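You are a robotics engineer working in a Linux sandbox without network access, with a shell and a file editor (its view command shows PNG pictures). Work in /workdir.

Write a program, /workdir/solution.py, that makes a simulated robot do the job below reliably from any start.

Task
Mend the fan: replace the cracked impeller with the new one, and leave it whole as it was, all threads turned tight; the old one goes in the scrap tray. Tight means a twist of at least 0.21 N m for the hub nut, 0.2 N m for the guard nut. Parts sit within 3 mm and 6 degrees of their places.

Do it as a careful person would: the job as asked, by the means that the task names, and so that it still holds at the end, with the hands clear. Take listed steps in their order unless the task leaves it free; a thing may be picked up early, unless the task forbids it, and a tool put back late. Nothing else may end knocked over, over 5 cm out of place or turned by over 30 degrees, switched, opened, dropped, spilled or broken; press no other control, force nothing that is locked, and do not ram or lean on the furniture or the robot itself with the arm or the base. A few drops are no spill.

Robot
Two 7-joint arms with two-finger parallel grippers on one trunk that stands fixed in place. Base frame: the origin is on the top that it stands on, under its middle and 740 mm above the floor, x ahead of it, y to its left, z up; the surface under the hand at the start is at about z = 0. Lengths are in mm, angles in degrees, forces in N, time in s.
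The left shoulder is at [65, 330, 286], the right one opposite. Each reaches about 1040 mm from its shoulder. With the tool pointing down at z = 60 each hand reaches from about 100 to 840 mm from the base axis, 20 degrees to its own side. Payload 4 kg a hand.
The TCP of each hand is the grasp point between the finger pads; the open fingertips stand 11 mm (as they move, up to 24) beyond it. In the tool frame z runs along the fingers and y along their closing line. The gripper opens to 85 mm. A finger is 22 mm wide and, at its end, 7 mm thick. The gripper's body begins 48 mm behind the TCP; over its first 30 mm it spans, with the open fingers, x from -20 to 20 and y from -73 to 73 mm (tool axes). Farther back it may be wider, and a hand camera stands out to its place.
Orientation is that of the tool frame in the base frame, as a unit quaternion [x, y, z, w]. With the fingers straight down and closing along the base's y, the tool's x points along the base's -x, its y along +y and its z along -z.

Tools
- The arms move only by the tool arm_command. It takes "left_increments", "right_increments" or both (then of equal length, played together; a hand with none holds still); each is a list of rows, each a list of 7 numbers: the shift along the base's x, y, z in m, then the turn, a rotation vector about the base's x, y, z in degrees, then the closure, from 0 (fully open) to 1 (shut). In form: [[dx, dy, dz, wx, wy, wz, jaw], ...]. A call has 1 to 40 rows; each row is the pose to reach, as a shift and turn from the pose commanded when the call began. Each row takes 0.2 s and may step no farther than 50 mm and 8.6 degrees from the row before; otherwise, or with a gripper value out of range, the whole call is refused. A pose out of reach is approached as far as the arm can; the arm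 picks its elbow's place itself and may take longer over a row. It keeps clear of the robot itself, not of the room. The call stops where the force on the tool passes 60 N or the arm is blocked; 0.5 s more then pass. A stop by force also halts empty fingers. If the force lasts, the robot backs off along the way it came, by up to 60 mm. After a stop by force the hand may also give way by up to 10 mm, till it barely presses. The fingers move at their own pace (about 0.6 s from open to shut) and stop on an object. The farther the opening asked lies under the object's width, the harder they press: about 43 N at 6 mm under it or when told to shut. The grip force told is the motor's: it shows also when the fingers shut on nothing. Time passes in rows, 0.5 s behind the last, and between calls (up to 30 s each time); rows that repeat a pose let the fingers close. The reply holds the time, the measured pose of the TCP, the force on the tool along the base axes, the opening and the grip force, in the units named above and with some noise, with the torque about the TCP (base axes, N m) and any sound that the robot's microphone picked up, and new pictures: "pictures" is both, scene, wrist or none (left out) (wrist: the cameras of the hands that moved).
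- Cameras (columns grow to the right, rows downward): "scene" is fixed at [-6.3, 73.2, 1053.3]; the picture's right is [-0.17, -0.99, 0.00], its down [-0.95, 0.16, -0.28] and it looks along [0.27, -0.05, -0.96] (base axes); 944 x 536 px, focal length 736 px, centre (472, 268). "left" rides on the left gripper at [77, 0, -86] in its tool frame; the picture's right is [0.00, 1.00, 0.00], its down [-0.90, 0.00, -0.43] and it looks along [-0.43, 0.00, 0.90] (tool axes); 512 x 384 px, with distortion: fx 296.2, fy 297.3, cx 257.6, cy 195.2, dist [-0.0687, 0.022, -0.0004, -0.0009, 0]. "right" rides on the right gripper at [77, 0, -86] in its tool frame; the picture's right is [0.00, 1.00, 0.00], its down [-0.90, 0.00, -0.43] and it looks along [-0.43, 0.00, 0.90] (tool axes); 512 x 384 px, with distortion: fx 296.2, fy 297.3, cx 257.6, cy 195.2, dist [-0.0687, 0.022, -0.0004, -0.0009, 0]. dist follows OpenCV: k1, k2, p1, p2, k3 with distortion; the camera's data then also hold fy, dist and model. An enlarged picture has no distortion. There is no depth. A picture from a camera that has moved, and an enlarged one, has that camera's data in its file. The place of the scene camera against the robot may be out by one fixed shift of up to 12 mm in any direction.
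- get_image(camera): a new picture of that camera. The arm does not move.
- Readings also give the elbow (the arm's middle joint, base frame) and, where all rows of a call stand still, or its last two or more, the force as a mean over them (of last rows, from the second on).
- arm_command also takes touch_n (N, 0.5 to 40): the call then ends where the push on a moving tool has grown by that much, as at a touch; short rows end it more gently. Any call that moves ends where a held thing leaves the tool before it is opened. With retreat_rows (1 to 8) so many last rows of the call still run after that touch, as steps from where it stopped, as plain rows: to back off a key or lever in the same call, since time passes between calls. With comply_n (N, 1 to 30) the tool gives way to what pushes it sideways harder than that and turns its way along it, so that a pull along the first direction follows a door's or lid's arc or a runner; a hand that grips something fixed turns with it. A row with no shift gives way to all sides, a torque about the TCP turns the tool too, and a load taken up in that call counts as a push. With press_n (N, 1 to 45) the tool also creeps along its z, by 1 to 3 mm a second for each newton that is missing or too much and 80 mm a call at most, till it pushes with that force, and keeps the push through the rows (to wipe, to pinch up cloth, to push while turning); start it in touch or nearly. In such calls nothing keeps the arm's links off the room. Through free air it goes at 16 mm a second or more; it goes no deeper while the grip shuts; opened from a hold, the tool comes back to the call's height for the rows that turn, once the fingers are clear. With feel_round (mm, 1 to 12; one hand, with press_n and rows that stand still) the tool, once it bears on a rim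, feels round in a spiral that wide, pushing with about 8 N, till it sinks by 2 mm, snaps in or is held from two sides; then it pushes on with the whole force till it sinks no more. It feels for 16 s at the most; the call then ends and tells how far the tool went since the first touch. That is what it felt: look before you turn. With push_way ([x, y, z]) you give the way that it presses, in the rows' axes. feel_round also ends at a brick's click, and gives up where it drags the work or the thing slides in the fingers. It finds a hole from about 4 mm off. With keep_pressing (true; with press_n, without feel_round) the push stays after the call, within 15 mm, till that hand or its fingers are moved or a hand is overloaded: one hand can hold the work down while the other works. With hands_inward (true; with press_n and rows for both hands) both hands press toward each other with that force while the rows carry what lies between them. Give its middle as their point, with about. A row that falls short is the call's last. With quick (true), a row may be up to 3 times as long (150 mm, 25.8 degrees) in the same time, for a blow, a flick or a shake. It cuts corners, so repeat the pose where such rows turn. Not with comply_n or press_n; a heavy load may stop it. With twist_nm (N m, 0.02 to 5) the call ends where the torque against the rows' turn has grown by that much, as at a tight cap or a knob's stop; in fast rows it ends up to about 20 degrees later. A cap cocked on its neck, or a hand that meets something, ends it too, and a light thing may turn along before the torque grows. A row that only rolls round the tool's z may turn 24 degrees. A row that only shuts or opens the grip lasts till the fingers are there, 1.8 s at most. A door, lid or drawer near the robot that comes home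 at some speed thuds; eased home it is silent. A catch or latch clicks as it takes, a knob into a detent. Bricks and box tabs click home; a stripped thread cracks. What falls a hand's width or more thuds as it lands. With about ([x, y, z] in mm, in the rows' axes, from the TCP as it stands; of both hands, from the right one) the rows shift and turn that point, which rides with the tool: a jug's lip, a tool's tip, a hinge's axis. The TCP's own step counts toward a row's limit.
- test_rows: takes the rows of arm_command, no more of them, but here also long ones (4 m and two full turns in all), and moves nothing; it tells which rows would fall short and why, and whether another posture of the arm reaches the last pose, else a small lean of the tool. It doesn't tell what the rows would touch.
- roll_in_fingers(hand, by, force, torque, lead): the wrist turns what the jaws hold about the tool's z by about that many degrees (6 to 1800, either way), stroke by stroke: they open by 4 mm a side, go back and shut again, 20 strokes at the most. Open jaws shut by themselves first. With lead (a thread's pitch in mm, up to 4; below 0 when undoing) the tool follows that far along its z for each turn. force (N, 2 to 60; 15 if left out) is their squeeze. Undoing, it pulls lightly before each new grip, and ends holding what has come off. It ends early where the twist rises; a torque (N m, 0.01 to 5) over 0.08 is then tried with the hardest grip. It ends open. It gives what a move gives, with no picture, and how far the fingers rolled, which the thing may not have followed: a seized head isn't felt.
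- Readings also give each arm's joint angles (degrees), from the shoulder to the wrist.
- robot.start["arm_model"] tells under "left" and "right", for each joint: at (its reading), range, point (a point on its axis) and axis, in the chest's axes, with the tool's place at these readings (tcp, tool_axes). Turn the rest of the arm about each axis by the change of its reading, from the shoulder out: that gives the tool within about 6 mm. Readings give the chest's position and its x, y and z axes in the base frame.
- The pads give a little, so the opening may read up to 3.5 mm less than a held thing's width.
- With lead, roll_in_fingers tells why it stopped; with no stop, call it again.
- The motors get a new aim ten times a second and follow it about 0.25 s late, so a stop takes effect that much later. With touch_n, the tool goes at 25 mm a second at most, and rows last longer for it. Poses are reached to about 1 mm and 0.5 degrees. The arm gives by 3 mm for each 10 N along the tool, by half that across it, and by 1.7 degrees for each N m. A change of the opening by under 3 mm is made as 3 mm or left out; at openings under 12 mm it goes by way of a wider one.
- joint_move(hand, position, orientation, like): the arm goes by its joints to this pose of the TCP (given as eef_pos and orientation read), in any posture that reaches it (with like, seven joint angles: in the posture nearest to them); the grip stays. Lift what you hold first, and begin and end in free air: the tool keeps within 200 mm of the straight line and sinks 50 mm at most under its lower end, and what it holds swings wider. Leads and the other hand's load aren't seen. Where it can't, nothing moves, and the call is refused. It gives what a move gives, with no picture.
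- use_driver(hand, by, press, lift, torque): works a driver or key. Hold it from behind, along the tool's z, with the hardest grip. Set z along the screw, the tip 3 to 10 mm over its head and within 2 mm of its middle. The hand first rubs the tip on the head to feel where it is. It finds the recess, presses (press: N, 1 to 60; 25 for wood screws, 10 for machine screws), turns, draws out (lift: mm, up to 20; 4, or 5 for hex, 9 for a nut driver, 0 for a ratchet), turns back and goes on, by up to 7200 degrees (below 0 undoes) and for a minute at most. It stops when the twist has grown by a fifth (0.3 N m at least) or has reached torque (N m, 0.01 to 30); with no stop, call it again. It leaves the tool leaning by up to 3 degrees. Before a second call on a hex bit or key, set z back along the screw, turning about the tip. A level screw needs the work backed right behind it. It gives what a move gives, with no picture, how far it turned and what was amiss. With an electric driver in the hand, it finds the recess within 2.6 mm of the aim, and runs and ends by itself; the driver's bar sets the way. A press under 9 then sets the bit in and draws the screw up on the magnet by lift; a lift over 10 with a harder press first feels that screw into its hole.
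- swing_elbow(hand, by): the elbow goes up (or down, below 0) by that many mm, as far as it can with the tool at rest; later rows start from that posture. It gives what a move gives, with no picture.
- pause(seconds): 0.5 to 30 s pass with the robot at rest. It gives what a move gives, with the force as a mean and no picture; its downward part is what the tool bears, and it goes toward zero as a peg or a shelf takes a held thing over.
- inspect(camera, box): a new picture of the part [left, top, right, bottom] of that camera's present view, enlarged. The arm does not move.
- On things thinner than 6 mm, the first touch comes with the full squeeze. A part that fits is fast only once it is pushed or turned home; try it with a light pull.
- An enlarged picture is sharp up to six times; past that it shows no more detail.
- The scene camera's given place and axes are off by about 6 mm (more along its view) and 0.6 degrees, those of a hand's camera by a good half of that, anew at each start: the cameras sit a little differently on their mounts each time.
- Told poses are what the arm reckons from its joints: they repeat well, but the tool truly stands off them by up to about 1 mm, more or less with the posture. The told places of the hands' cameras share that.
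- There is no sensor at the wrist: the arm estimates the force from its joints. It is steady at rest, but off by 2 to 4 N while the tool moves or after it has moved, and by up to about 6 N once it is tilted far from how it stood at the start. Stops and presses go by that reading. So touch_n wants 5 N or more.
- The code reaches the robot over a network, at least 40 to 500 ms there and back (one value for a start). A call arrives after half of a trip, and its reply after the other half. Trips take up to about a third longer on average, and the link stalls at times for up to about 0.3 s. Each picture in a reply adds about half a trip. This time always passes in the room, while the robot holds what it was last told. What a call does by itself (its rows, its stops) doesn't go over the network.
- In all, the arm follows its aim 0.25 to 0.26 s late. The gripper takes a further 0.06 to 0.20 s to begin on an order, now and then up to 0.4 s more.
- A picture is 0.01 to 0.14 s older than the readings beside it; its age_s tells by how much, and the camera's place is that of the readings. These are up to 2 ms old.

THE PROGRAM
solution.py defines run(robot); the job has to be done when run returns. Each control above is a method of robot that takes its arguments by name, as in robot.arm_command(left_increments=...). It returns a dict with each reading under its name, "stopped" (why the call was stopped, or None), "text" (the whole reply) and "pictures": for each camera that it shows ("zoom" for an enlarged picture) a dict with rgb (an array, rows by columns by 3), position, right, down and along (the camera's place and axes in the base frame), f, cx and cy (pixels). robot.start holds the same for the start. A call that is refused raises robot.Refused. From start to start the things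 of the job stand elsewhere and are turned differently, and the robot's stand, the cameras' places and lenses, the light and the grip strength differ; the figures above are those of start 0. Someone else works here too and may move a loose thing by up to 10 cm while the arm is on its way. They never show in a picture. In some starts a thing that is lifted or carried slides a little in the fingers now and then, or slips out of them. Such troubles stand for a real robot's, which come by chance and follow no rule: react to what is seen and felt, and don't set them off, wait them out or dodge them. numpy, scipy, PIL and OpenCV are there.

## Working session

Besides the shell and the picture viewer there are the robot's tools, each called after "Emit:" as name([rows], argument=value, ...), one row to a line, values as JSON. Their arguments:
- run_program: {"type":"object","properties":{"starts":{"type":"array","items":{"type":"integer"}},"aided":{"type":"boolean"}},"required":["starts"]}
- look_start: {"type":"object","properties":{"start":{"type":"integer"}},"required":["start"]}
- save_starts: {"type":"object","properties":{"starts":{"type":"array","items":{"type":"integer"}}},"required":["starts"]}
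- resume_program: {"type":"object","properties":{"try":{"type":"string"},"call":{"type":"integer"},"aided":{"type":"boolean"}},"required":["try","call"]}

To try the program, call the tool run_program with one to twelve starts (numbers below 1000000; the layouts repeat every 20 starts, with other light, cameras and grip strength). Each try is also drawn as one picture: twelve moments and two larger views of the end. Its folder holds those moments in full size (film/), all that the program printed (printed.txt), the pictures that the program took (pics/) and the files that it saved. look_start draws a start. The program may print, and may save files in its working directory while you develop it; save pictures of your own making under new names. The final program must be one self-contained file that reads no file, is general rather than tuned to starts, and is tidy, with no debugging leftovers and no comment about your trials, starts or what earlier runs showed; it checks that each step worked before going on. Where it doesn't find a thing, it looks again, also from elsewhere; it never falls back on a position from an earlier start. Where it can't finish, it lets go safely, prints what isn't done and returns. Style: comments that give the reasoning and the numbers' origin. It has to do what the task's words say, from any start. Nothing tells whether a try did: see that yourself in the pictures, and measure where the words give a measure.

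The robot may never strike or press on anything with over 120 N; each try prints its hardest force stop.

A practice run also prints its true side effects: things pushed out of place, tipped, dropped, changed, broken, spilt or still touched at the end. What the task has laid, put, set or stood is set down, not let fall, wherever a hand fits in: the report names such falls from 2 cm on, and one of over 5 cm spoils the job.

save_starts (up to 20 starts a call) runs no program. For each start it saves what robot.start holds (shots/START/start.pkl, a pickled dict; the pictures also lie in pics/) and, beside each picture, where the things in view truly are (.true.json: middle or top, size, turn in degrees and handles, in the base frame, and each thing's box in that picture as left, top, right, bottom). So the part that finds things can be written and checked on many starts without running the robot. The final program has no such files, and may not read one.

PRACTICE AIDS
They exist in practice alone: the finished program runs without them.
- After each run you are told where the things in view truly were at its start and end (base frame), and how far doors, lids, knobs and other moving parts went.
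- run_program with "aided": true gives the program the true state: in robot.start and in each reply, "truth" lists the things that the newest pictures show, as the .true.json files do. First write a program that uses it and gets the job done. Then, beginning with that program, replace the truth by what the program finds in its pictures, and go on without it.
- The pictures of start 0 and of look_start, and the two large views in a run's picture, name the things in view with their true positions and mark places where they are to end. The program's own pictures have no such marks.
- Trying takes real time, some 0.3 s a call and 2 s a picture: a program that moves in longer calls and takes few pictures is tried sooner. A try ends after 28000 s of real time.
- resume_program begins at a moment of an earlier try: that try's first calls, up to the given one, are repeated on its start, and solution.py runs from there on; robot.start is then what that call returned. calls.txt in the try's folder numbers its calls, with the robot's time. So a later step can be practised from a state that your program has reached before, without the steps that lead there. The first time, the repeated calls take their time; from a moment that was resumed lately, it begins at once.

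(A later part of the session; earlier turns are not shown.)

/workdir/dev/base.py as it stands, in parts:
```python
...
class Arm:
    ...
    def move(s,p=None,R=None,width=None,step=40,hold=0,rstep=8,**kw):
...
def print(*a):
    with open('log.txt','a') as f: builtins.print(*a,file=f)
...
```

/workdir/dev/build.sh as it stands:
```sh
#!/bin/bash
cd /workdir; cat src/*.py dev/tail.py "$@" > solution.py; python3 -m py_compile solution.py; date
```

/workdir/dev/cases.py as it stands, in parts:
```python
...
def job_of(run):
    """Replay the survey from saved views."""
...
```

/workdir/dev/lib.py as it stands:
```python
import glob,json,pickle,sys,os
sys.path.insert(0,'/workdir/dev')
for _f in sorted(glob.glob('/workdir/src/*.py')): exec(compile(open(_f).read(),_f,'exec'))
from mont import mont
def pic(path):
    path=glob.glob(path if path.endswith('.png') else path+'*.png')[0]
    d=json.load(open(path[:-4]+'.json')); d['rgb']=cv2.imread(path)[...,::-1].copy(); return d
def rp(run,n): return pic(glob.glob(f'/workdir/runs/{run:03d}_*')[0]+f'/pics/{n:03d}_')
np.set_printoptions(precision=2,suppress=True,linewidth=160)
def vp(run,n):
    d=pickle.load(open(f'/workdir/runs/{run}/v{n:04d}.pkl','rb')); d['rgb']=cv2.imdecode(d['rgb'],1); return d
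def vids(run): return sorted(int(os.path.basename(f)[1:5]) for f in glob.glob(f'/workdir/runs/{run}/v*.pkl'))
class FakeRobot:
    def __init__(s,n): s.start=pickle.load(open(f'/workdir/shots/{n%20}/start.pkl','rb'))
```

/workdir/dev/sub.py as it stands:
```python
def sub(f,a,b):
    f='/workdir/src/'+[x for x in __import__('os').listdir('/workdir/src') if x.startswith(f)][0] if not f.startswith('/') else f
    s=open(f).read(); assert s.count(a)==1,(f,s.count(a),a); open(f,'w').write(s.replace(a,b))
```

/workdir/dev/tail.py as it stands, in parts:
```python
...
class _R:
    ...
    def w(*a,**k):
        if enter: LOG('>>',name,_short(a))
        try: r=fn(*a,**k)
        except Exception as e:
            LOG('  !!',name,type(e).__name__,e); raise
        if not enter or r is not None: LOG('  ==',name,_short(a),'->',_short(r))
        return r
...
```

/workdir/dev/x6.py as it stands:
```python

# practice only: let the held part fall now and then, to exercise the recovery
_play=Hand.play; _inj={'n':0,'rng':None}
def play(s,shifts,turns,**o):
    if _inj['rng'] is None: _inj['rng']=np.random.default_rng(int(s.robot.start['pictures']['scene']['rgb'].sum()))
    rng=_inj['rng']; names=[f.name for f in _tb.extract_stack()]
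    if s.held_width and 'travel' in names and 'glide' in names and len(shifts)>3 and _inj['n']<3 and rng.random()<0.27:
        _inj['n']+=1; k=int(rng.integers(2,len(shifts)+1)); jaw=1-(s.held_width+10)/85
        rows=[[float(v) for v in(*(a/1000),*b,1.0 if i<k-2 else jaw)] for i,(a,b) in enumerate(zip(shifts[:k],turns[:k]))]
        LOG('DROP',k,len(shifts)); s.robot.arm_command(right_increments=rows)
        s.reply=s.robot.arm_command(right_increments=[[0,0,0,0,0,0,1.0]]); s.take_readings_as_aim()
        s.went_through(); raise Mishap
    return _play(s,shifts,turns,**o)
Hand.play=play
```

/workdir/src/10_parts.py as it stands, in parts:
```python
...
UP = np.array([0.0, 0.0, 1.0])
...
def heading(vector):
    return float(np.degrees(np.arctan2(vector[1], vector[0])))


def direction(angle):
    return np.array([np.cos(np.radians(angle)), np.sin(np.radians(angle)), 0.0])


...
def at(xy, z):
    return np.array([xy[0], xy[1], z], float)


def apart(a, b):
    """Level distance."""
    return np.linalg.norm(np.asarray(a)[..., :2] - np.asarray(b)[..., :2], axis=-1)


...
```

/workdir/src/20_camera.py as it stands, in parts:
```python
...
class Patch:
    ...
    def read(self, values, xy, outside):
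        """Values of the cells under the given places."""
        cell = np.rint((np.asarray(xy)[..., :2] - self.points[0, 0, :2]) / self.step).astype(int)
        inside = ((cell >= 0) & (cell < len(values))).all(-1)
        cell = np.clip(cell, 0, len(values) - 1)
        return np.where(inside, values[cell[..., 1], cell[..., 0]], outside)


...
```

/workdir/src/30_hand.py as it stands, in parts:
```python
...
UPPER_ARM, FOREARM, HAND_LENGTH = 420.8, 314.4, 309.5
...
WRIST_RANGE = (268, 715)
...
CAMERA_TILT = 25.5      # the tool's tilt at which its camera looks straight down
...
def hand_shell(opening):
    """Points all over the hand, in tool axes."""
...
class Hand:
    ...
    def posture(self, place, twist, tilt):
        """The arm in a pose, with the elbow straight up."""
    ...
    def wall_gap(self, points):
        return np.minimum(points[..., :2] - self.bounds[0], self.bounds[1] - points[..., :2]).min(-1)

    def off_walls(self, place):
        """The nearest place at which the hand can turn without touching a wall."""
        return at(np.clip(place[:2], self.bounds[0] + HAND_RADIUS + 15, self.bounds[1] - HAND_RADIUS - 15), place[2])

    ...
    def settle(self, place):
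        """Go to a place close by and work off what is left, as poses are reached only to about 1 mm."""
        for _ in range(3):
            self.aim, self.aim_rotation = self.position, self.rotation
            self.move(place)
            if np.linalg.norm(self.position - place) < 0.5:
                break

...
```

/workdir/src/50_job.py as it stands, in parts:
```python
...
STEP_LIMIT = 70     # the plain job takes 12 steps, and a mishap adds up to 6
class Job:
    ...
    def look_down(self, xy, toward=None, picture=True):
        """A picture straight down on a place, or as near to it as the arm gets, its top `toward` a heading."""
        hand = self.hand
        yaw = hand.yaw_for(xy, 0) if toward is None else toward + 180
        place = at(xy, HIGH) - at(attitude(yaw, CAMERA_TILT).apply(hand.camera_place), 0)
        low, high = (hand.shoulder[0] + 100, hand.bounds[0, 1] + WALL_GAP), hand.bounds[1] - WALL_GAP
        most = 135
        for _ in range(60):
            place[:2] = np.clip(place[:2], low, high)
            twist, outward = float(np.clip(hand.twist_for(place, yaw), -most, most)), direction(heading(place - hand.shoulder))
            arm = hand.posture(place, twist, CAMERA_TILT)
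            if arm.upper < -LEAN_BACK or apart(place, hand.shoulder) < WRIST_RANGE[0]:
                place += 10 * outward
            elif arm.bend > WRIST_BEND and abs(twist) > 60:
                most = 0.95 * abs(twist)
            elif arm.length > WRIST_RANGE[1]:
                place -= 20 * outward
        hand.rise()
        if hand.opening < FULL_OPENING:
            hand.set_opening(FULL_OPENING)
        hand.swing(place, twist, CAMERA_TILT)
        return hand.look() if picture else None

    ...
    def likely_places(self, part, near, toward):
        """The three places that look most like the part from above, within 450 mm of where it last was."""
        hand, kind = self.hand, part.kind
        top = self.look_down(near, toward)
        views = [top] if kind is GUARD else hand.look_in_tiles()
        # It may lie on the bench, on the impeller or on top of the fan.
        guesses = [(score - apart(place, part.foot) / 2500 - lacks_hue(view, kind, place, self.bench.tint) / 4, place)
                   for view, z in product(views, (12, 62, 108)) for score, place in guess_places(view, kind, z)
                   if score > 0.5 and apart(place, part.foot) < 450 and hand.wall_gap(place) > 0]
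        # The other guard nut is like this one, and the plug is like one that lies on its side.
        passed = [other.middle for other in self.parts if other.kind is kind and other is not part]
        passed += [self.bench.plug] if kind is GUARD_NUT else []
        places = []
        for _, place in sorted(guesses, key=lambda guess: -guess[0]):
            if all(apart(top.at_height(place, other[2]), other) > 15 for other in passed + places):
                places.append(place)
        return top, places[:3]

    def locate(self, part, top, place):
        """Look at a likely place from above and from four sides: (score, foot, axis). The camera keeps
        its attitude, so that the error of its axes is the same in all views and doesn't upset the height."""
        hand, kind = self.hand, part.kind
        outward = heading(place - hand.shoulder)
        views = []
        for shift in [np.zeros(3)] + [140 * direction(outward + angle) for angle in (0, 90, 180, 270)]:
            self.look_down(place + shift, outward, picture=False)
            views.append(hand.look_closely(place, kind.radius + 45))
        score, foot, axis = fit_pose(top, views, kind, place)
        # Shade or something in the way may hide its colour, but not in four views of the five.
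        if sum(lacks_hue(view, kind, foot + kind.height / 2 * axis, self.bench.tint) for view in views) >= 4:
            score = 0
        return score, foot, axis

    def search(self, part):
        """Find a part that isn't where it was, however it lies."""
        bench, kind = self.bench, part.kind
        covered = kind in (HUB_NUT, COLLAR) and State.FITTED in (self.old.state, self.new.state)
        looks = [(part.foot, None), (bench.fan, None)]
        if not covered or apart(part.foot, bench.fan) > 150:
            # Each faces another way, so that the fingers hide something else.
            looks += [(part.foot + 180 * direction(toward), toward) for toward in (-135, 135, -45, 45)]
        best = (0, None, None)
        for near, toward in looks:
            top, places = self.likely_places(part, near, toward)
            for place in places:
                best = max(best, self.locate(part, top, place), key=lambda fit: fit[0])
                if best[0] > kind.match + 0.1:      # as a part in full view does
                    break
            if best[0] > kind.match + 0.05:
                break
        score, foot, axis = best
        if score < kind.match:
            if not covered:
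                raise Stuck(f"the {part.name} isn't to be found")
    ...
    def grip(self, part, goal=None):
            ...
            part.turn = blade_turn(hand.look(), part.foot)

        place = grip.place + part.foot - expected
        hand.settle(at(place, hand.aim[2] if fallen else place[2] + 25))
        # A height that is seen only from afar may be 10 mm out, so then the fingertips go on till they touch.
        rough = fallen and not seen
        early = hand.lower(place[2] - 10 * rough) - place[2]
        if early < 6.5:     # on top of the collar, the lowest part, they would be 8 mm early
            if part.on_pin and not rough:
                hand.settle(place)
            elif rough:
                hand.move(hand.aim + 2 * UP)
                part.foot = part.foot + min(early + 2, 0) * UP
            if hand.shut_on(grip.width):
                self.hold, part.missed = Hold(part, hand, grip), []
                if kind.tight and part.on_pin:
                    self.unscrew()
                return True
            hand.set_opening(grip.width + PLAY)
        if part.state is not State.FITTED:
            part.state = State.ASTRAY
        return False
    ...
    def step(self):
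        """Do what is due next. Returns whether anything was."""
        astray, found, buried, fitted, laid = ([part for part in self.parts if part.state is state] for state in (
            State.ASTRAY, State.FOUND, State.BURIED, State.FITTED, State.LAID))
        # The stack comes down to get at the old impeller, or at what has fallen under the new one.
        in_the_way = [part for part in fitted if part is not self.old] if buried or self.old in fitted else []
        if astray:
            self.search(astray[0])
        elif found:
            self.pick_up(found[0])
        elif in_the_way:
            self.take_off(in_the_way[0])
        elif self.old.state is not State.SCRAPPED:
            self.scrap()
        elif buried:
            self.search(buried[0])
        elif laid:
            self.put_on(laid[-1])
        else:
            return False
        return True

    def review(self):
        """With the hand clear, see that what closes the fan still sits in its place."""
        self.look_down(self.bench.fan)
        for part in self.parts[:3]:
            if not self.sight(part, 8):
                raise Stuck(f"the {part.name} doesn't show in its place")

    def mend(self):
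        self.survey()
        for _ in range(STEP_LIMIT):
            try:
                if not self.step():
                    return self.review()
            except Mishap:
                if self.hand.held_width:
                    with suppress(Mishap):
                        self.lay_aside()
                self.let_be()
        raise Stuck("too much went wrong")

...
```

```bash
cd /workdir && cat dev/sub.py; sed -n 1,60p dev/t14.py; cat dev/t19.py | head -50; cat dev/elbow.py
```

```text
def sub(f,a,b):
    f='/workdir/src/'+[x for x in __import__('os').listdir('/workdir/src') if x.startswith(f)][0] if not f.startswith('/') else f
    s=open(f).read(); assert s.count(a)==1,(f,s.count(a),a); open(f,'w').write(s.replace(a,b))
from cases import *
import time, multiprocessing as mp
cv2.setNumThreads(1)
def one(run):
    j=job_of(run); b,hand,P=j.bench,j.hand,j.parts; rng=np.random.default_rng(1); out=[]; T=[]
    def mv(p,goal=None):
        t=time.process_time(); g=choose_grip(p,hand,b,goal); R=attitude(g.yaw,g.tilt)
        hand.reply=dict(hand.reply,right_eef_pos=g.place,right_orientation=R.as_quat()); hand.take_readings_as_aim(); h=Hold(p,hand,g)
        if goal is not None: return g,h.best_yaw(b,goal)
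        spot,yaw=next(((s,y) for s in b.free_spots(p,p.foot) for y in [h.best_yaw(b,s)] if y is not None),(None,None)); T.append(time.process_time()-t)
        if spot is None: return g,None
        pl,ax=h.hand_pose(spot,yaw); p.axis=UP if ax[2]>0.5 else -UP if ax[2]<-0.5 else unit(at(ax,0)); p.foot=spot+(p.kind.height if abs(ax[2])>.5 else p.kind.width)/2*UP-p.kind.height/2*p.axis
        p.state=State.LAID if p.upright else State.FOUND; return g,yaw
    f=lambda r:f"{r[0].tilt:.0f}"+('X' if r[1] is None else '')
    plain=[f(mv(p)) for p in P[:5]]+[f(mv(P[5],b.tray))]; P[5].foot=b.tray; plain.append(f(mv(P[6],P[6].seat))); P[6].foot=P[6].seat
    for k in range(6):
        p=P[3]; keep=p.foot
        while True:
            xy=b.fan+at(rng.uniform([-200,-400],[140,200]),0)
            if b.gap(xy,p)>15 and apart(xy,hand.shoulder)>120: break
        p.axis=-UP if k%2 else direction(rng.uniform(0,360)); p.foot=xy+(7.5 if k%2 else 13.7)*UP-7.5*p.axis; p.state=State.FOUND; s=''
        try:
            for n in range(1,6):
                if mv(p)[1] is None: s='nospot'; break
                if p.upright: break
        except Stuck: s='reach'
        out.append(('u' if k%2 else 's')+str(n)+s); p.foot,p.axis=keep,UP
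    return f"{run[2:]} {(hand.bounds-b.fan[:2]).ravel()[1:].round()} {' '.join(plain)} | {' '.join(out)} tmax {max(T):.0f}"
if __name__=='__main__':
    seen={}
    for r in sorted(M):
        if r[:3] in ("019","020"): seen[int(r.split('start')[1])%20]=r
    with mp.Pool(2) as p: print('\n'.join(p.map(one,list(seen.values()))))
from cases import *
ims=[]
for run,n,p in [('020_start43',168,(87,-635,13)),('020_start43',250,(87,-635,13)),('020_start43',291,(87,-635,13)),('017_start28',687,(365,-606,14)),('017_start21',94,(355,-381,6)),('017_start40',290,(259,62,14))]:
    v=View(vp(run,n),M[run]); im=v.rgb[...,::-1].copy(); px=v.project(np.array(p,float)); print(px); cv2.circle(im,tuple(int(x) for x in px),16,(0,255,0),1); ims.append(im)
cv2.imwrite('/workdir/tmp/m.jpg',np.vstack([np.hstack(ims[:3]),np.hstack(ims[3:])]))
import re,glob,sys,numpy as np
for f in sorted(glob.glob(f'/workdir/runs/{sys.argv[1]}*/log.txt')):
    L=open(f).read(); m=re.search(r'== measure_studs .*-> \[\[(.*?)\], \[(.*?)\]\]',L)
    if not m: continue
    yf=np.mean([float(m[i].split()[1]) for i in (1,2)]); R=[]
    for m in re.finditer(r'#(\d+) (\S+) t.* q\[(.*?)\]',L):
        if 'park' in m[2]: continue
        q=np.radians(np.array(m[3].split(),float)); R.append((round(-335+421*np.sin(q[1])*np.sin(q[0])-yf+640),m[1],'/'.join(m[2].split('/')[-2:]),m[3].split()[2]))
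    R.sort()
    if R[0][0]<int(sys.argv[2]): print(f.split('/')[-2],round(yf),*R[0],'n<150:',sum(r[0]<150 for r in R))
```

```bash
cd /workdir && python3 - <<'E'
import re,glob
# early touches before closing in grips that were not 'rough'
n=0;ev=[]
for f in sorted(glob.glob('runs/0(19|20|21)*/log.txt'.replace('(19|20|21)','[12][901]'))):
    L=open(f).read().split('\n')
    for i,l in enumerate(L):
        if l.startswith('>> grip'):
            j=i+1; blk=[]
            while j<len(L) and not L[j].startswith(('  == grip','  !! grip','>> unscrew')): blk.append(L[j]); j+=1
            sh=[k for k,b in enumerate(blk) if 'shut_on' in b]
            if not sh: continue
            n+=1
            st=[b for b in blk[:sh[0]] if 'lower/move' in b and 'STOP' in b]
            g=[b for b in blk if 'choose_grip' in b]
            if not g: continue
            z=float(re.search(r'-> \[\[ *\S+ +\S+ +([\d.]+)',g[0]).group(1))
            Fz=float(re.search(r'F\[\S+ \S+ (\S+)\]',blk[sh[0]]).group(1))
            if st and 'FOUND' not in l or abs(Fz)>9:
                zz=[float(re.search(r'p\[\S+ \S+ (\S+)\]',b).group(1)) for b in st+[blk[sh[0]-1],blk[sh[0]]]]
                print(f[5:17],l[11:50],z,zz,Fz,re.search(r' w(\S+)',blk[sh[0]]).group(1))
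print(n)
E
```

```text
021_start61/ cracked impeller<LAID [ 265.2 -520.3    40.75 [46.1, 45.5, 52.0] 0.3 0.0
495
```

```bash
cd /workdir && cp -r src tmp/src_021 && cat dev/cases.py && python3 - <<'E'
import sys; sys.path.insert(0,'/workdir/dev')
from sub import sub
sub('50','''            arm = hand.posture(place, twist, CAMERA_TILT)
            if arm.upper''','''            arm = hand.posture(place, twist, CAMERA_TILT)
            place += hand.off_walls(arm.wrist) - arm.wrist
            if arm.upper''')
sub('50','''        """The three places that look most like the part from above, within 450 mm of where it last was."""''','''        """The three places that look most like the part from above, within 450 mm of `near`."""''')
sub('50','''score - apart(place, part.foot) / 2500''','''score - apart(place, near) / 2500''')
sub('50','''apart(place, part.foot) < 450 and''','''apart(place, near) < 450 and''')
sub('50','''    def locate(self, part, top, place):''','''    def locate(self, part, top, place, toward):''')
sub('50','''        outward = heading(place - hand.shoulder)
        views = []
        for shift in [np.zeros(3)] + [140 * direction(outward + angle) for angle in (0, 90, 180, 270)]:
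            self.look_down(place + shift, outward, picture=False)
''','''        # Facing outward gives the most reach, but close to the base the fingers would be in the way.
        if toward is None or apart(place, hand.shoulder) > WRIST_RANGE[0]:
            toward = heading(place - hand.shoulder)
        views = []
        for shift in [np.zeros(3)] + [140 * direction(toward + angle) for angle in (0, 90, 180, 270)]:
            self.look_down(place + shift, toward, picture=False)
''')
sub('50','''            # Each faces another way, so that the fingers hide something else.
            looks += [(part.foot + 180 * direction(toward), toward) for toward in (-135, 135, -45, 45)]
''','''            # Each faces another way, so that the fingers hide something else. A nut may roll right across the bench.
            looks += [(part.foot + far * direction(toward), toward) for far in (180, 450) for toward in (-135, 135, -45, 45)]
''')
sub('50','self.locate(part, top, place), key','self.locate(part, top, place, toward), key')
sub('50','''            if part.on_pin and not rough:
                hand.settle(place)
            elif rough:
                hand.move(hand.aim + 2 * UP)
                part.foot = part.foot + min(early + 2, 0) * UP
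''','''            if rough or early > 1.5:        # they reach 2 mm farther as they shut
                hand.move(hand.aim + 2 * UP)
                part.foot = part.foot + min(early + 2, 0) * UP
            elif part.on_pin:
                hand.settle(place)
''')
sub('50','''        elif found:
            self.pick_up''','''        elif found and found[0] is not self.old:
            self.pick_up''')
sub('50','''        for _ in range(STEP_LIMIT):
            try:
                if not self.step():
                    return self.review()
            except Mishap:
''','''        mishaps = 0
        for _ in range(STEP_LIMIT):
            try:
                if not self.step():
                    return self.review()
                mishaps = 0
            except Mishap:
                mishaps += 1
                if mishaps == 3:    # three in a row are no longer chance
                    raise
''')
E
cat > dev/t20.py <<'E'
from cases import *
run=[r for r in sorted(M) if r.startswith('019')][0]
j=job_of(run); hand=j.hand; rng=np.random.default_rng(0); print(hand.bounds,hand.shoulder)
shell=hand_shell(85)
def fk(q):
    R1=Rot.from_euler('ZY',[q[0],q[1]],degrees=True); R2=Rot.from_euler('ZY',[q[0],q[1]+q[3]],degrees=True)
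    e=hand.shoulder+R1.apply(UPPER_ARM*UP); w=e+R2.apply(FOREARM*UP); T=R2*Rot.from_euler('ZYZ',[-q[4],q[5],180-q[6]],degrees=True)
    return e,w,w+T.apply(HAND_LENGTH*UP),T
got=[]
hand.rise=lambda:None; hand.opening=85
hand.swing=lambda p,t,ti:got.append((p.copy(),t,ti))
worst=[]
for k in range(1500):
    fan=np.array([rng.uniform(290,380),rng.uniform(-80,85),0]); hand.bounds=np.array([[-np.inf,fan[1]-640],[fan[0]+440,fan[1]+640]])
    foot=fan+at(rng.uniform([-200,-550],[350,300]),0)
    got.clear()
    looks=[(foot,None),(fan,None)]+[(foot+far*direction(t),t) for far in (180,450) for t in(-135,135,-45,45)]
    i=rng.integers(len(looks)); near,tw=looks[i]
    j.look_down(near,tw,False)
    while True:
        pl=near+rng.uniform(0,450)*direction(rng.uniform(0,360))
        if hand.wall_gap(pl)>0: break
    t2=heading(pl-hand.shoulder) if tw is None or apart(pl,hand.shoulder)>268 else tw
    j.look_down(pl+rng.integers(2)*140*direction(t2+270),t2,False)
    Q=[np.array(hand.posture(*g)[-7:]) for g in got]
    assert all(np.linalg.norm(fk(q)[2]-g[0])<25 for q,g in zip(Q,got)),(Q,got)
    G=[]
    for a,b in zip(Q,Q[1:]):
      for s in np.linspace(0,1,15):
        e,w,p,T=fk(a+s*(b-a)); G.append(min(hand.wall_gap(e)-55,hand.wall_gap(w)-55,hand.wall_gap(p+T.apply(shell)).min()))
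    worst.append((round(min(G)),round(min(G[0],G[-1])),i,fan[:2].round(),[(g[0][:2].round(),round(g[1])) for g in got]))
worst.sort(key=lambda w:w[0])
for w in worst[:12]: print(*w)
print(np.percentile([w[0] for w in worst],[0.5,1,2,5,10,25]), min(w[1] for w in worst))
E
cd dev && OMP_NUM_THREADS=1 python3 t20.py
```

```text
from lib import *
import re
M=pickle.load(open('/workdir/tmp/mounts.pkl','rb'))
KINDS={'collar':COLLAR,'guard':GUARD,'hub nut':HUB_NUT,'guard nut':GUARD_NUT,'new impeller':NEW_IMPELLER,'cracked impeller':OLD_IMPELLER}
def cases(pat):
    out=[]
    for f in sorted(glob.glob(f'/workdir/runs/{pat}*/log.txt')):
        run=f.split('/')[-2]; true={}; seen=[]
        for l in open(f):
            m=re.match(r'\s+TRUE (.*?) \((.*?)\) (\S+) (\S+)',l)
            if m: true.setdefault(m[1],[]).append((np.array(eval(m[2])),float(m[4])))
            m=re.match(r'  == fit_pose \[v(\d+), \[(.*?)\], K\S+ \[(.*?)\]\]',l)
            if m: top,views,guess=int(m[1]),[int(v) for v in re.findall(r'\d+',m[2])],np.array(m[3].split(),float)
            m=re.match(r'  == locate \[, (.*?)<.*-> \[(\S+), \[(.*?)\], \[(.*?)\]\]',l)
            if m:
                kind=KINDS[m[1]]; k={'collar':'clamp collar','guard':'fan guard'}.get(m[1],m[1])
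                tv=View(vp(run,top),M[run]); c=true.get(k,[])[-(3 if k=='guard nut' else 1):][::-1]
                t=[t for t in c if apart(tv.at_height(guess,t[0][2]),t[0])<14]
                key=tv.at_height(guess,12)
                if sum(n==m[1] and apart(key,p)<12 for n,p in seen)>=(2 if t else 1): continue
                seen.append((m[1],key))
                out.append(dict(run=run,name=m[1],kind=kind,top=top,views=views,guess=guess,old=float(m[2]),true=t[0] if t else None))
    return out
def load(c): return View(vp(c['run'],c['top']),M[c['run']]),[View(vp(c['run'],v),M[c['run']]) for v in c['views']]
def job_of(run):
    """Replay the survey from saved views."""
    L=open(f'/workdir/runs/{run}/log.txt').read(); n=int(run.split('start')[1])
    L=L[:L.index('>> take_off')]
    j=Job(FakeRobot(n)); hand=j.hands[0]; hand.mount=M[run]
    tops=iter([int(v) for v in re.findall(r'== look_down .*-> v(\d+)',L)][-4:])
    m=re.search(r'== measure_studs .*-> \[\[(.*?)\], \[(.*?)\]\]',L); studs=[np.array(m[i].split(),float) for i in (1,2)]
    j.find_fan=lambda:Fit(at(np.mean(studs,0),105),90,1,1); j.park=lambda h:0; j.measure_studs=lambda g:studs
    j.look_down=lambda *a:View(vp(run,next(tops)),hand.mount)
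    j.scene=lambda:View(vp(run,int(re.findall(r"#(\d+) get_image \{'camera': 'scene",L)[-1])))
    j.survey(); del j.look_down; return j
[[   -inf -575.21]
 [ 749.67  609.79]] [  60.1 -329.9  285.8]
49 95 8 [335.  60.] [(array([588., -13.]), -69), (array([ 605., -410.]), 12)]
50 100 9 [321.  73.] [(array([591., 107.]), 6), (array([ 591., -339.]), 12)]
50 103 4 [297. -30.] [(array([551.,  67.]), -65), (array([ 567., -304.]), -1)]
55 102 4 [292.  14.] [(array([545.,   1.]), -79), (array([ 559., -316.]), 16)]
55 103 8 [315. -12.] [(array([585., -49.]), -73), (array([ 585., -357.]), 0)]
62 101 4 [368. -24.] [(array([ 638., -311.]), -47), (array([638.,  90.]), -2)]
63 91 2 [376.  67.] [(array([ 594., -403.]), -93), (array([ 417., -390.]), 26)]
63 63 3 [298. -20.] [(array([ 478., -403.]), 110), (array([ 399., -490.]), -12)]
63 63 3 [354. -62.] [(array([ 353., -449.]), 128), (array([ 428., -403.]), 0)]
63 63 3 [346. -58.] [(array([ 372., -446.]), 128), (array([ 254., -143.]), 91)]
64 64 3 [363. -28.] [(array([ 317., -422.]), 135), (array([ 378., -498.]), -22)]
64 64 3 [325.  11.] [(array([ 328., -391.]), 135), (array([ 327., -385.]), 135)]
[ 63.  64.  66.  81.  91. 101.] 63
```

```bash
cd /workdir && sed -e "s/_inj\['n'\]<3 and rng.random()<0.27:/((_inj['n']<2 and rng.random()<0.12) or ('scrap' in names and not _inj.get('old') and not _inj.update(old=1))):/" dev/x6.py > dev/x8.py && diff dev/x6.py dev/x8.py; dev/build.sh dev/x8.py
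```

```text
7c7
<     if s.held_width and 'travel' in names and 'glide' in names and len(shifts)>3 and _inj['n']<3 and rng.random()<0.27:
---
>     if s.held_width and 'travel' in names and 'glide' in names and len(shifts)>3 and ((_inj['n']<2 and rng.random()<0.12) or ('scrap' in names and not _inj.get('old') and not _inj.update(old=1))):
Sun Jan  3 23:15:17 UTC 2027
```

Emit:
run_program(starts=[62,63,64,70,72,73,74,75,76,77,78,79], aided=true)

```text
start 62: the program ran to its end; ended at 1779 s after 867 calls; force stops 0; side effects: none; picture: runs/022_start62/film.png
truly, at the start (base frame, mm): new impeller middle [301.0, -285.0, 14.0], turned -35.0 degrees; clamp collar middle [325.0, -20.0, 67.0], turned -90.0 degrees; fan guard middle [325.0, -20.0, 111.0], turned -90.0 degrees; hub nut middle [325.0, -20.0, 79.0], turned -90.0 degrees; guard nut middle [325.0, 80.0, 113.0], turned -90.0 degrees; guard nut middle [325.0, -120.0, 113.0], turned -90.0 degrees; cracked impeller middle [325.0, -22.0, 48.0], turned -90.0 degrees; fan scrap top [272.0, 234.0, 4.0], turned -65.0 degrees; freezer fan leaflet middle [614.0, -32.0, 133.0], turned -86.0 degrees; scrap tray middle [272.0, 234.0, 14.0], turned -65.0 degrees
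truly, at the end (base frame, mm): new impeller middle [327.0, -20.0, 48.0], turned -19.0 degrees; clamp collar middle [325.0, -20.0, 67.0], turned -12.0 degrees; fan guard middle [325.0, -20.0, 111.0], turned -90.0 degrees; hub nut middle [325.0, -20.0, 80.0], turned -147.0 degrees; guard nut middle [325.0, 80.0, 113.0], turned 167.0 degrees; guard nut middle [325.0, -120.0, 113.0], turned 0.0 degrees; cracked impeller middle [275.0, 232.0, 18.0], turned -72.0 degrees; fan scrap top [272.0, 235.0, 4.0], turned -65.0 degrees; thumb nut middle [245.0, 668.0, 8.0], turned -90.0 degrees; square mould middle [249.0, 573.0, 10.0], turned -84.0 degrees; freezer fan leaflet middle [614.0, -32.0, 133.0], turned -86.0 degrees

start 63: the program ran to its end; ended at 1585 s after 880 calls; force stops 0; side effects: none; picture: runs/022_start63/film.png
truly, at the start (base frame, mm): new impeller middle [315.0, -259.0, 14.0], turned 149.0 degrees; clamp collar middle [325.0, -20.0, 67.0], turned -90.0 degrees; fan guard middle [325.0, -20.0, 111.0], turned -90.0 degrees; hub nut middle [325.0, -20.0, 79.0], turned -90.0 degrees; guard nut middle [325.0, 80.0, 113.0], turned -90.0 degrees; guard nut middle [325.0, -120.0, 113.0], turned -90.0 degrees; cracked impeller middle [325.0, -22.0, 48.0], turned -90.0 degrees; fan scrap top [228.0, 241.0, 4.0], turned -97.0 degrees; freezer fan leaflet middle [567.0, -103.0, 133.0], turned -89.0 degrees; scrap tray middle [228.0, 241.0, 14.0], turned -97.0 degrees; round punch middle [414.0, 433.0, 21.0], turned -90.0 degrees; square punch middle [476.0, 433.0, 21.0], turned -90.0 degrees; round mould middle [330.0, 418.0, 10.0], turned -78.0 degrees
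truly, at the end (base frame, mm): new impeller middle [323.0, -21.0, 48.0], turned -162.0 degrees; clamp collar middle [325.0, -20.0, 67.0], turned -88.0 degrees; fan guard middle [326.0, -21.0, 111.0], turned -90.0 degrees; hub nut middle [325.0, -20.0, 80.0], turned -66.0 degrees; guard nut middle [325.0, 80.0, 113.0], turned -175.0 degrees; guard nut middle [325.0, -120.0, 113.0], turned -171.0 degrees; cracked impeller middle [228.0, 240.0, 18.0], turned -145.0 degrees; fan scrap top [228.0, 241.0, 4.0], turned -97.0 degrees; freezer fan leaflet middle [567.0, -103.0, 133.0], turned -89.0 degrees

start 64: the program ran to its end; ended at 1288 s after 737 calls; force stops 0; side effects: none; picture: runs/022_start64/film.png
truly, at the start (base frame, mm): new impeller middle [194.0, -154.0, 14.0], turned -158.0 degrees; clamp collar middle [325.0, 80.0, 67.0], turned -90.0 degrees; fan guard middle [325.0, 80.0, 111.0], turned -90.0 degrees; guard nut middle [325.0, 180.0, 113.0], turned -90.0 degrees; guard nut middle [325.0, -20.0, 113.0], turned -90.0 degrees; cracked impeller middle [325.0, 78.0, 48.0], turned -90.0 degrees; fan scrap top [345.0, 325.0, 4.0], turned -98.0 degrees; freezer fan leaflet middle [590.0, -41.0, 133.0], turned -81.0 degrees; square punch middle [476.0, 533.0, 21.0], turned -90.0 degrees; scrap tray middle [345.0, 325.0, 14.0], turned -98.0 degrees; round punch middle [414.0, 533.0, 21.0], turned -90.0 degrees; round punch middle [476.0, 595.0, 21.0], turned -90.0 degrees; square punch middle [414.0, 595.0, 21.0], turned -90.0 degrees; round mould middle [330.0, 518.0, 10.0], turned -78.0 degrees
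truly, at the end (base frame, mm): new impeller middle [327.0, 80.0, 48.0], turned -18.0 degrees; clamp collar middle [325.0, 80.0, 67.0], turned -90.0 degrees; fan guard middle [324.0, 80.0, 111.0], turned -90.0 degrees; guard nut middle [325.0, 180.0, 113.0], turned 177.0 degrees; guard nut middle [325.0, -20.0, 113.0], turned -163.0 degrees; cracked impeller middle [347.0, 321.0, 18.0], turned -70.0 degrees; fan scrap top [345.0, 325.0, 4.0], turned -98.0 degrees; freezer fan leaflet middle [590.0, -41.0, 133.0], turned -81.0 degrees; round mould middle [249.0, 595.0, 10.0], turned -99.0 degrees; square mould middle [249.0, 673.0, 10.0], turned -84.0 degrees

start 70: the program ran to its end; ended at 1334 s after 752 calls; force stops 0; side effects: none; picture: runs/022_start70/film.png
truly, at the start (base frame, mm): new impeller middle [282.0, -257.0, 14.0], turned 119.0 degrees; clamp collar middle [325.0, -20.0, 67.0], turned -90.0 degrees; fan guard middle [325.0, -20.0, 111.0], turned -90.0 degrees; hub nut middle [325.0, -20.0, 79.0], turned -90.0 degrees; guard nut middle [325.0, 80.0, 113.0], turned -90.0 degrees; guard nut middle [325.0, -120.0, 113.0], turned -90.0 degrees; cracked impeller middle [325.0, -22.0, 48.0], turned -90.0 degrees; fan scrap top [296.0, 241.0, 4.0], turned -86.0 degrees; freezer fan leaflet middle [613.0, -99.0, 133.0], turned -87.0 degrees; scrap tray middle [296.0, 241.0, 14.0], turned -86.0 degrees
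truly, at the end (base frame, mm): new impeller middle [324.0, -18.0, 48.0], turned 125.0 degrees; clamp collar middle [325.0, -20.0, 67.0], turned -41.0 degrees; fan guard middle [325.0, -21.0, 111.0], turned -90.0 degrees; hub nut middle [325.0, -20.0, 80.0], turned -135.0 degrees; guard nut middle [325.0, 80.0, 113.0], turned -177.0 degrees; guard nut middle [325.0, -120.0, 113.0], turned -155.0 degrees; cracked impeller middle [293.0, 237.0, 18.0], turned -94.0 degrees; fan scrap top [296.0, 241.0, 4.0], turned -86.0 degrees; freezer fan leaflet middle [613.0, -99.0, 133.0], turned -87.0 degrees

start 72: the program ran to its end; ended at 7987 s after 3544 calls; force stops 0; side effects: none; picture: runs/022_start72/film.png
truly, at the start (base frame, mm): new impeller middle [282.0, -397.0, 14.0], turned -65.0 degrees; clamp collar middle [325.0, -120.0, 67.0], turned -90.0 degrees; fan guard middle [325.0, -120.0, 111.0], turned -90.0 degrees; hub nut middle [325.0, -120.0, 79.0], turned -90.0 degrees; guard nut middle [325.0, -20.0, 113.0], turned -90.0 degrees; guard nut middle [325.0, -220.0, 113.0], turned -90.0 degrees; cracked impeller middle [325.0, -122.0, 48.0], turned -90.0 degrees; fan scrap top [213.0, 131.0, 4.0], turned -72.0 degrees; freezer fan leaflet middle [608.0, -169.0, 133.0], turned -95.0 degrees; square punch middle [476.0, 333.0, 21.0], turned -90.0 degrees; round punch middle [414.0, 333.0, 21.0], turned -90.0 degrees; scrap tray middle [213.0, 131.0, 14.0], turned -72.0 degrees
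truly, at the end (base frame, mm): new impeller middle [282.0, -397.0, 14.0], turned -65.0 degrees; clamp collar middle [325.0, -120.0, 67.0], turned -90.0 degrees; fan guard middle [325.0, -120.0, 111.0], turned -90.0 degrees; hub nut middle [325.0, -120.0, 79.0], turned -90.0 degrees; guard nut middle [325.0, -20.0, 113.0], turned -90.0 degrees; cracked impeller middle [325.0, -122.0, 48.0], turned -90.0 degrees
The fan isn't mended: the guard nut can't be gripped.
The guard nut is lying where it fell.
The guard nut is in its place in the fan.
The guard is in its place in the fan.
The hub nut is in its place in the fan.
The collar is in its place in the fan.
The cracked impeller is in its place in the fan.
The new impeller is off the fan.

start 73: the program ran to its end; ended at 1638 s after 739 calls; force stops 0; side effects: none; picture: runs/022_start73/film.png
truly, at the start (base frame, mm): new impeller middle [67.0, -749.0, 14.0], turned 30.0 degrees; clamp collar middle [275.0, -570.0, 67.0], turned -90.0 degrees; fan guard middle [275.0, -570.0, 111.0], turned -90.0 degrees; hub nut middle [275.0, -570.0, 79.0], turned -90.0 degrees; guard nut middle [275.0, -470.0, 113.0], turned -90.0 degrees; guard nut middle [275.0, -670.0, 113.0], turned -90.0 degrees; cracked impeller middle [275.0, -572.0, 48.0], turned -90.0 degrees; fan scrap top [294.0, -315.0, 4.0], turned -83.0 degrees; square punch middle [426.0, 7.0, 21.0], turned -90.0 degrees; round punch middle [426.0, -55.0, 21.0], turned -90.0 degrees; round punch middle [364.0, 7.0, 21.0], turned -90.0 degrees; square punch middle [364.0, -55.0, 21.0], turned -90.0 degrees; square punch middle [426.0, -117.0, 21.0], turned -90.0 degrees; round punch middle [364.0, -117.0, 21.0], turned -90.0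 degrees; square mould middle [280.0, -55.0, 10.0], turned -99.0 degrees; ravioli press leaflet middle [579.0, 250.0, 133.0], turned -90.0 degrees
truly, at the end (base frame, mm): new impeller middle [277.0, -571.0, 48.0], turned -18.0 degrees; clamp collar middle [275.0, -571.0, 67.0], turned -91.0 degrees; fan guard middle [275.0, -571.0, 111.0], turned -90.0 degrees; hub nut middle [275.0, -570.0, 80.0], turned -151.0 degrees; guard nut middle [275.0, -470.0, 113.0], turned -162.0 degrees; guard nut middle [275.0, -670.0, 113.0], turned -166.0 degrees; cracked impeller middle [294.0, -317.0, 18.0], turned -131.0 degrees; fan scrap top [294.0, -315.0, 4.0], turned -83.0 degrees; freezer fan leaflet middle [542.0, -664.0, 133.0], turned -99.0 degrees

start 74: the program ran to its end; ended at 3350 s after 1851 calls; force stops 0; side effects: none; picture: runs/022_start74/film.png
truly, at the start (base frame, mm): new impeller middle [363.0, -375.0, 14.0], turned 22.0 degrees; clamp collar middle [325.0, -120.0, 67.0], turned -90.0 degrees; fan guard middle [325.0, -120.0, 111.0], turned -90.0 degrees; hub nut middle [325.0, -120.0, 79.0], turned -90.0 degrees; guard nut middle [325.0, -20.0, 113.0], turned -90.0 degrees; guard nut middle [325.0, -220.0, 113.0], turned -90.0 degrees; cracked impeller middle [325.0, -122.0, 48.0], turned -90.0 degrees; fan scrap top [188.0, 146.0, 4.0], turned -67.0 degrees; freezer fan leaflet middle [570.0, -40.0, 133.0], turned -92.0 degrees
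truly, at the end (base frame, mm): new impeller middle [364.0, -377.0, 14.0], turned 23.0 degrees; clamp collar middle [254.0, -138.0, 14.0], turned -57.0 degrees; fan guard middle [223.0, -580.0, 11.0], turned -145.0 degrees; hub nut middle [374.0, 134.0, 8.0], turned -167.0 degrees; guard nut middle [345.0, 181.0, 8.0], turned -155.0 degrees; guard nut middle [390.0, -538.0, 8.0], turned -169.0 degrees; cracked impeller middle [188.0, 145.0, 18.0], turned -54.0 degrees; fan scrap top [187.0, 149.0, 4.0], turned -66.0 degrees; freezer fan leaflet middle [570.0, -40.0, 133.0], turned -92.0 degrees; square punch middle [476.0, 333.0, 21.0], turned -90.0 degrees; round punch middle [414.0, 333.0, 21.0], turned -90.0 degrees; thumb nut middle [245.0, 568.0, 8.0], turned -90.0 degrees; round mould middle [330.0, 318.0, 10.0], turned -78.0 degrees
The fan isn't mended: the collar can't be gripped.
The guard nut is off the fan.
The guard nut is off the fan.
The guard is off the fan.
The hub nut is off the fan.
The collar is lying where it fell.
The cracked impeller is in the scrap tray.
The new impeller is off the fan.

start 75: the program ran to its end; ended at 1469 s after 744 calls; force stops 0; side effects: none; picture: runs/022_start75/film.png
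truly, at the start (base frame, mm): new impeller middle [302.0, -253.0, 14.0], turned 86.0 degrees; clamp collar middle [325.0, -20.0, 67.0], turned -90.0 degrees; fan guard middle [325.0, -20.0, 111.0], turned -90.0 degrees; hub nut middle [325.0, -20.0, 79.0], turned -90.0 degrees; guard nut middle [325.0, 80.0, 113.0], turned -90.0 degrees; guard nut middle [325.0, -120.0, 113.0], turned -90.0 degrees; cracked impeller middle [325.0, -22.0, 48.0], turned -90.0 degrees; fan scrap top [367.0, 221.0, 4.0], turned -94.0 degrees; scrap tray middle [367.0, 221.0, 14.0], turned -94.0 degrees; freezer fan leaflet middle [613.0, -53.0, 133.0], turned -93.0 degrees; round punch middle [414.0, 433.0, 21.0], turned -90.0 degrees; square punch middle [476.0, 433.0, 21.0], turned -90.0 degrees
truly, at the end (base frame, mm): new impeller middle [324.0, -18.0, 48.0], turned 124.0 degrees; clamp collar middle [325.0, -19.0, 67.0], turned -89.0 degrees; fan guard middle [325.0, -20.0, 111.0], turned -90.0 degrees; hub nut middle [325.0, -20.0, 80.0], turned -137.0 degrees; guard nut middle [325.0, 80.0, 113.0], turned -179.0 degrees; guard nut middle [325.0, -120.0, 113.0], turned -67.0 degrees; cracked impeller middle [366.0, 218.0, 18.0], turned -126.0 degrees; fan scrap top [367.0, 221.0, 4.0], turned -94.0 degrees; freezer fan leaflet middle [613.0, -53.0, 133.0], turned -93.0 degrees; square mould middle [250.0, 573.0, 10.0], turned -84.0 degrees

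start 76: the program ran to its end; ended at 1892 s after 1039 calls; force stops 0; side effects: none; picture: runs/022_start76/film.png
truly, at the start (base frame, mm): new impeller middle [292.0, -424.0, 14.0], turned -52.0 degrees; fan guard middle [325.0, -120.0, 111.0], turned -90.0 degrees; guard nut middle [325.0, -20.0, 113.0], turned -90.0 degrees; guard nut middle [325.0, -220.0, 113.0], turned -90.0 degrees; cracked impeller middle [325.0, -122.0, 48.0], turned -90.0 degrees; fan scrap top [220.0, 151.0, 4.0], turned -108.0 degrees; freezer fan leaflet middle [599.0, -14.0, 133.0], turned -91.0 degrees; square punch middle [476.0, 333.0, 21.0], turned -90.0 degrees; round punch middle [414.0, 333.0, 21.0], turned -90.0 degrees
truly, at the end (base frame, mm): new impeller middle [328.0, -120.0, 48.0], turned -18.0 degrees; fan guard middle [325.0, -120.0, 111.0], turned -89.0 degrees; guard nut middle [325.0, -20.0, 113.0], turned -171.0 degrees; guard nut middle [325.0, -220.0, 113.0], turned 127.0 degrees; cracked impeller middle [222.0, 151.0, 18.0], turned -60.0 degrees; fan scrap top [220.0, 151.0, 4.0], turned -108.0 degrees; freezer fan leaflet middle [599.0, -14.0, 133.0], turned -91.0 degrees

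start 77: the program ran to its end; ended at 2939 s after 1701 calls; force stops 0; side effects: none; picture: runs/022_start77/film.png
truly, at the start (base frame, mm): new impeller middle [249.0, -334.0, 14.0], turned 119.0 degrees; clamp collar middle [325.0, -70.0, 67.0], turned -90.0 degrees; fan guard middle [325.0, -70.0, 111.0], turned -90.0 degrees; hub nut middle [325.0, -70.0, 79.0], turned -90.0 degrees; guard nut middle [325.0, 30.0, 113.0], turned -90.0 degrees; guard nut middle [325.0, -170.0, 113.0], turned -90.0 degrees; cracked impeller middle [325.0, -72.0, 48.0], turned -90.0 degrees; fan scrap top [347.0, 180.0, 4.0], turned -99.0 degrees; scrap tray middle [347.0, 180.0, 14.0], turned -99.0 degrees; freezer fan leaflet middle [595.0, -45.0, 133.0], turned -88.0 degrees
truly, at the end (base frame, mm): new impeller middle [428.0, -552.0, 14.0], turned -28.0 degrees; clamp collar middle [241.0, -111.0, 5.0], turned -48.0 degrees; fan guard middle [606.0, -428.0, 11.0], turned -136.0 degrees; hub nut middle [365.0, -430.0, 8.0], turned 148.0 degrees; guard nut middle [164.0, 169.0, 8.0], turned -119.0 degrees; guard nut middle [364.0, -271.0, 8.0], turned -171.0 degrees; cracked impeller middle [342.0, 176.0, 18.0], turned -157.0 degrees; fan scrap top [347.0, 180.0, 4.0], turned -99.0 degrees; freezer fan leaflet middle [595.0, -45.0, 133.0], turned -88.0 degrees
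The fan isn't mended: the collar can't be gripped.
The guard nut is off the fan.
The guard nut is off the fan.
The guard is off the fan.
The hub nut is off the fan.
The collar is lying where it fell.
The cracked impeller is in the scrap tray.
The new impeller is off the fan.

start 78: the program ran to its end; ended at 1373 s after 767 calls; force stops 0; side effects: none; picture: runs/022_start78/film.png
truly, at the start (base frame, mm): new impeller middle [327.0, -230.0, 14.0], turned 126.0 degrees; clamp collar middle [325.0, 30.0, 67.0], turned -90.0 degrees; fan guard middle [325.0, 30.0, 111.0], turned -90.0 degrees; hub nut middle [325.0, 30.0, 79.0], turned -90.0 degrees; guard nut middle [325.0, 130.0, 113.0], turned -90.0 degrees; guard nut middle [325.0, -70.0, 113.0], turned -90.0 degrees; cracked impeller middle [325.0, 28.0, 48.0], turned -90.0 degrees; fan scrap top [243.0, 319.0, 4.0], turned -94.0 degrees; freezer fan leaflet middle [591.0, -37.0, 133.0], turned -80.0 degrees; square punch middle [476.0, 483.0, 21.0], turned -90.0 degrees; round punch middle [414.0, 483.0, 21.0], turned -90.0 degrees; round mould middle [330.0, 468.0, 10.0], turned -78.0 degrees; scrap tray middle [243.0, 319.0, 14.0], turned -94.0 degrees; round punch middle [476.0, 545.0, 21.0], turned -90.0 degrees; square punch middle [414.0, 545.0, 21.0], turned -90.0 degrees; square mould middle [250.0, 468.0, 10.0], turned -78.0 degrees
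truly, at the end (base frame, mm): 
The fan isn't mended: the cracked impeller can't be gripped.
The guard nut is off the fan.
The guard nut is off the fan.
The guard is off the fan.
The hub nut is off the fan.
The collar is off the fan.
The cracked impeller is lying where it fell.
The new impeller is off the fan.

start 79: the program ran to its end; ended at 1594 s after 788 calls; force stops 0; side effects: none; picture: runs/022_start79/film.png
truly, at the start (base frame, mm): new impeller middle [369.0, -281.0, 14.0], turned 170.0 degrees; clamp collar middle [325.0, -20.0, 67.0], turned -90.0 degrees; fan guard middle [325.0, -20.0, 111.0], turned -90.0 degrees; hub nut middle [325.0, -20.0, 79.0], turned -90.0 degrees; guard nut middle [325.0, 80.0, 113.0], turned -90.0 degrees; guard nut middle [325.0, -120.0, 113.0], turned -90.0 degrees; cracked impeller middle [325.0, -22.0, 48.0], turned -90.0 degrees; freezer fan leaflet middle [622.0, -57.0, 133.0], turned -89.0 degrees; scrap tray middle [243.0, 247.0, 14.0], turned -93.0 degrees; round punch middle [414.0, 433.0, 21.0], turned -90.0 degrees; square punch middle [476.0, 433.0, 21.0], turned -90.0 degrees; round mould middle [330.0, 418.0, 10.0], turned -78.0 degrees
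truly, at the end (base frame, mm): new impeller middle [323.0, -20.0, 48.0], turned -163.0 degrees; clamp collar middle [325.0, -20.0, 67.0], turned -87.0 degrees; fan guard middle [325.0, -20.0, 111.0], turned -90.0 degrees; hub nut middle [325.0, -20.0, 80.0], turned -135.0 degrees; guard nut middle [325.0, 80.0, 113.0], turned -173.0 degrees; guard nut middle [325.0, -120.0, 113.0], turned -175.0 degrees; cracked impeller middle [245.0, 246.0, 18.0], turned -55.0 degrees; fan scrap top [243.0, 247.0, 4.0], turned -93.0 degrees; freezer fan leaflet middle [622.0, -57.0, 133.0], turned -89.0 degrees
```

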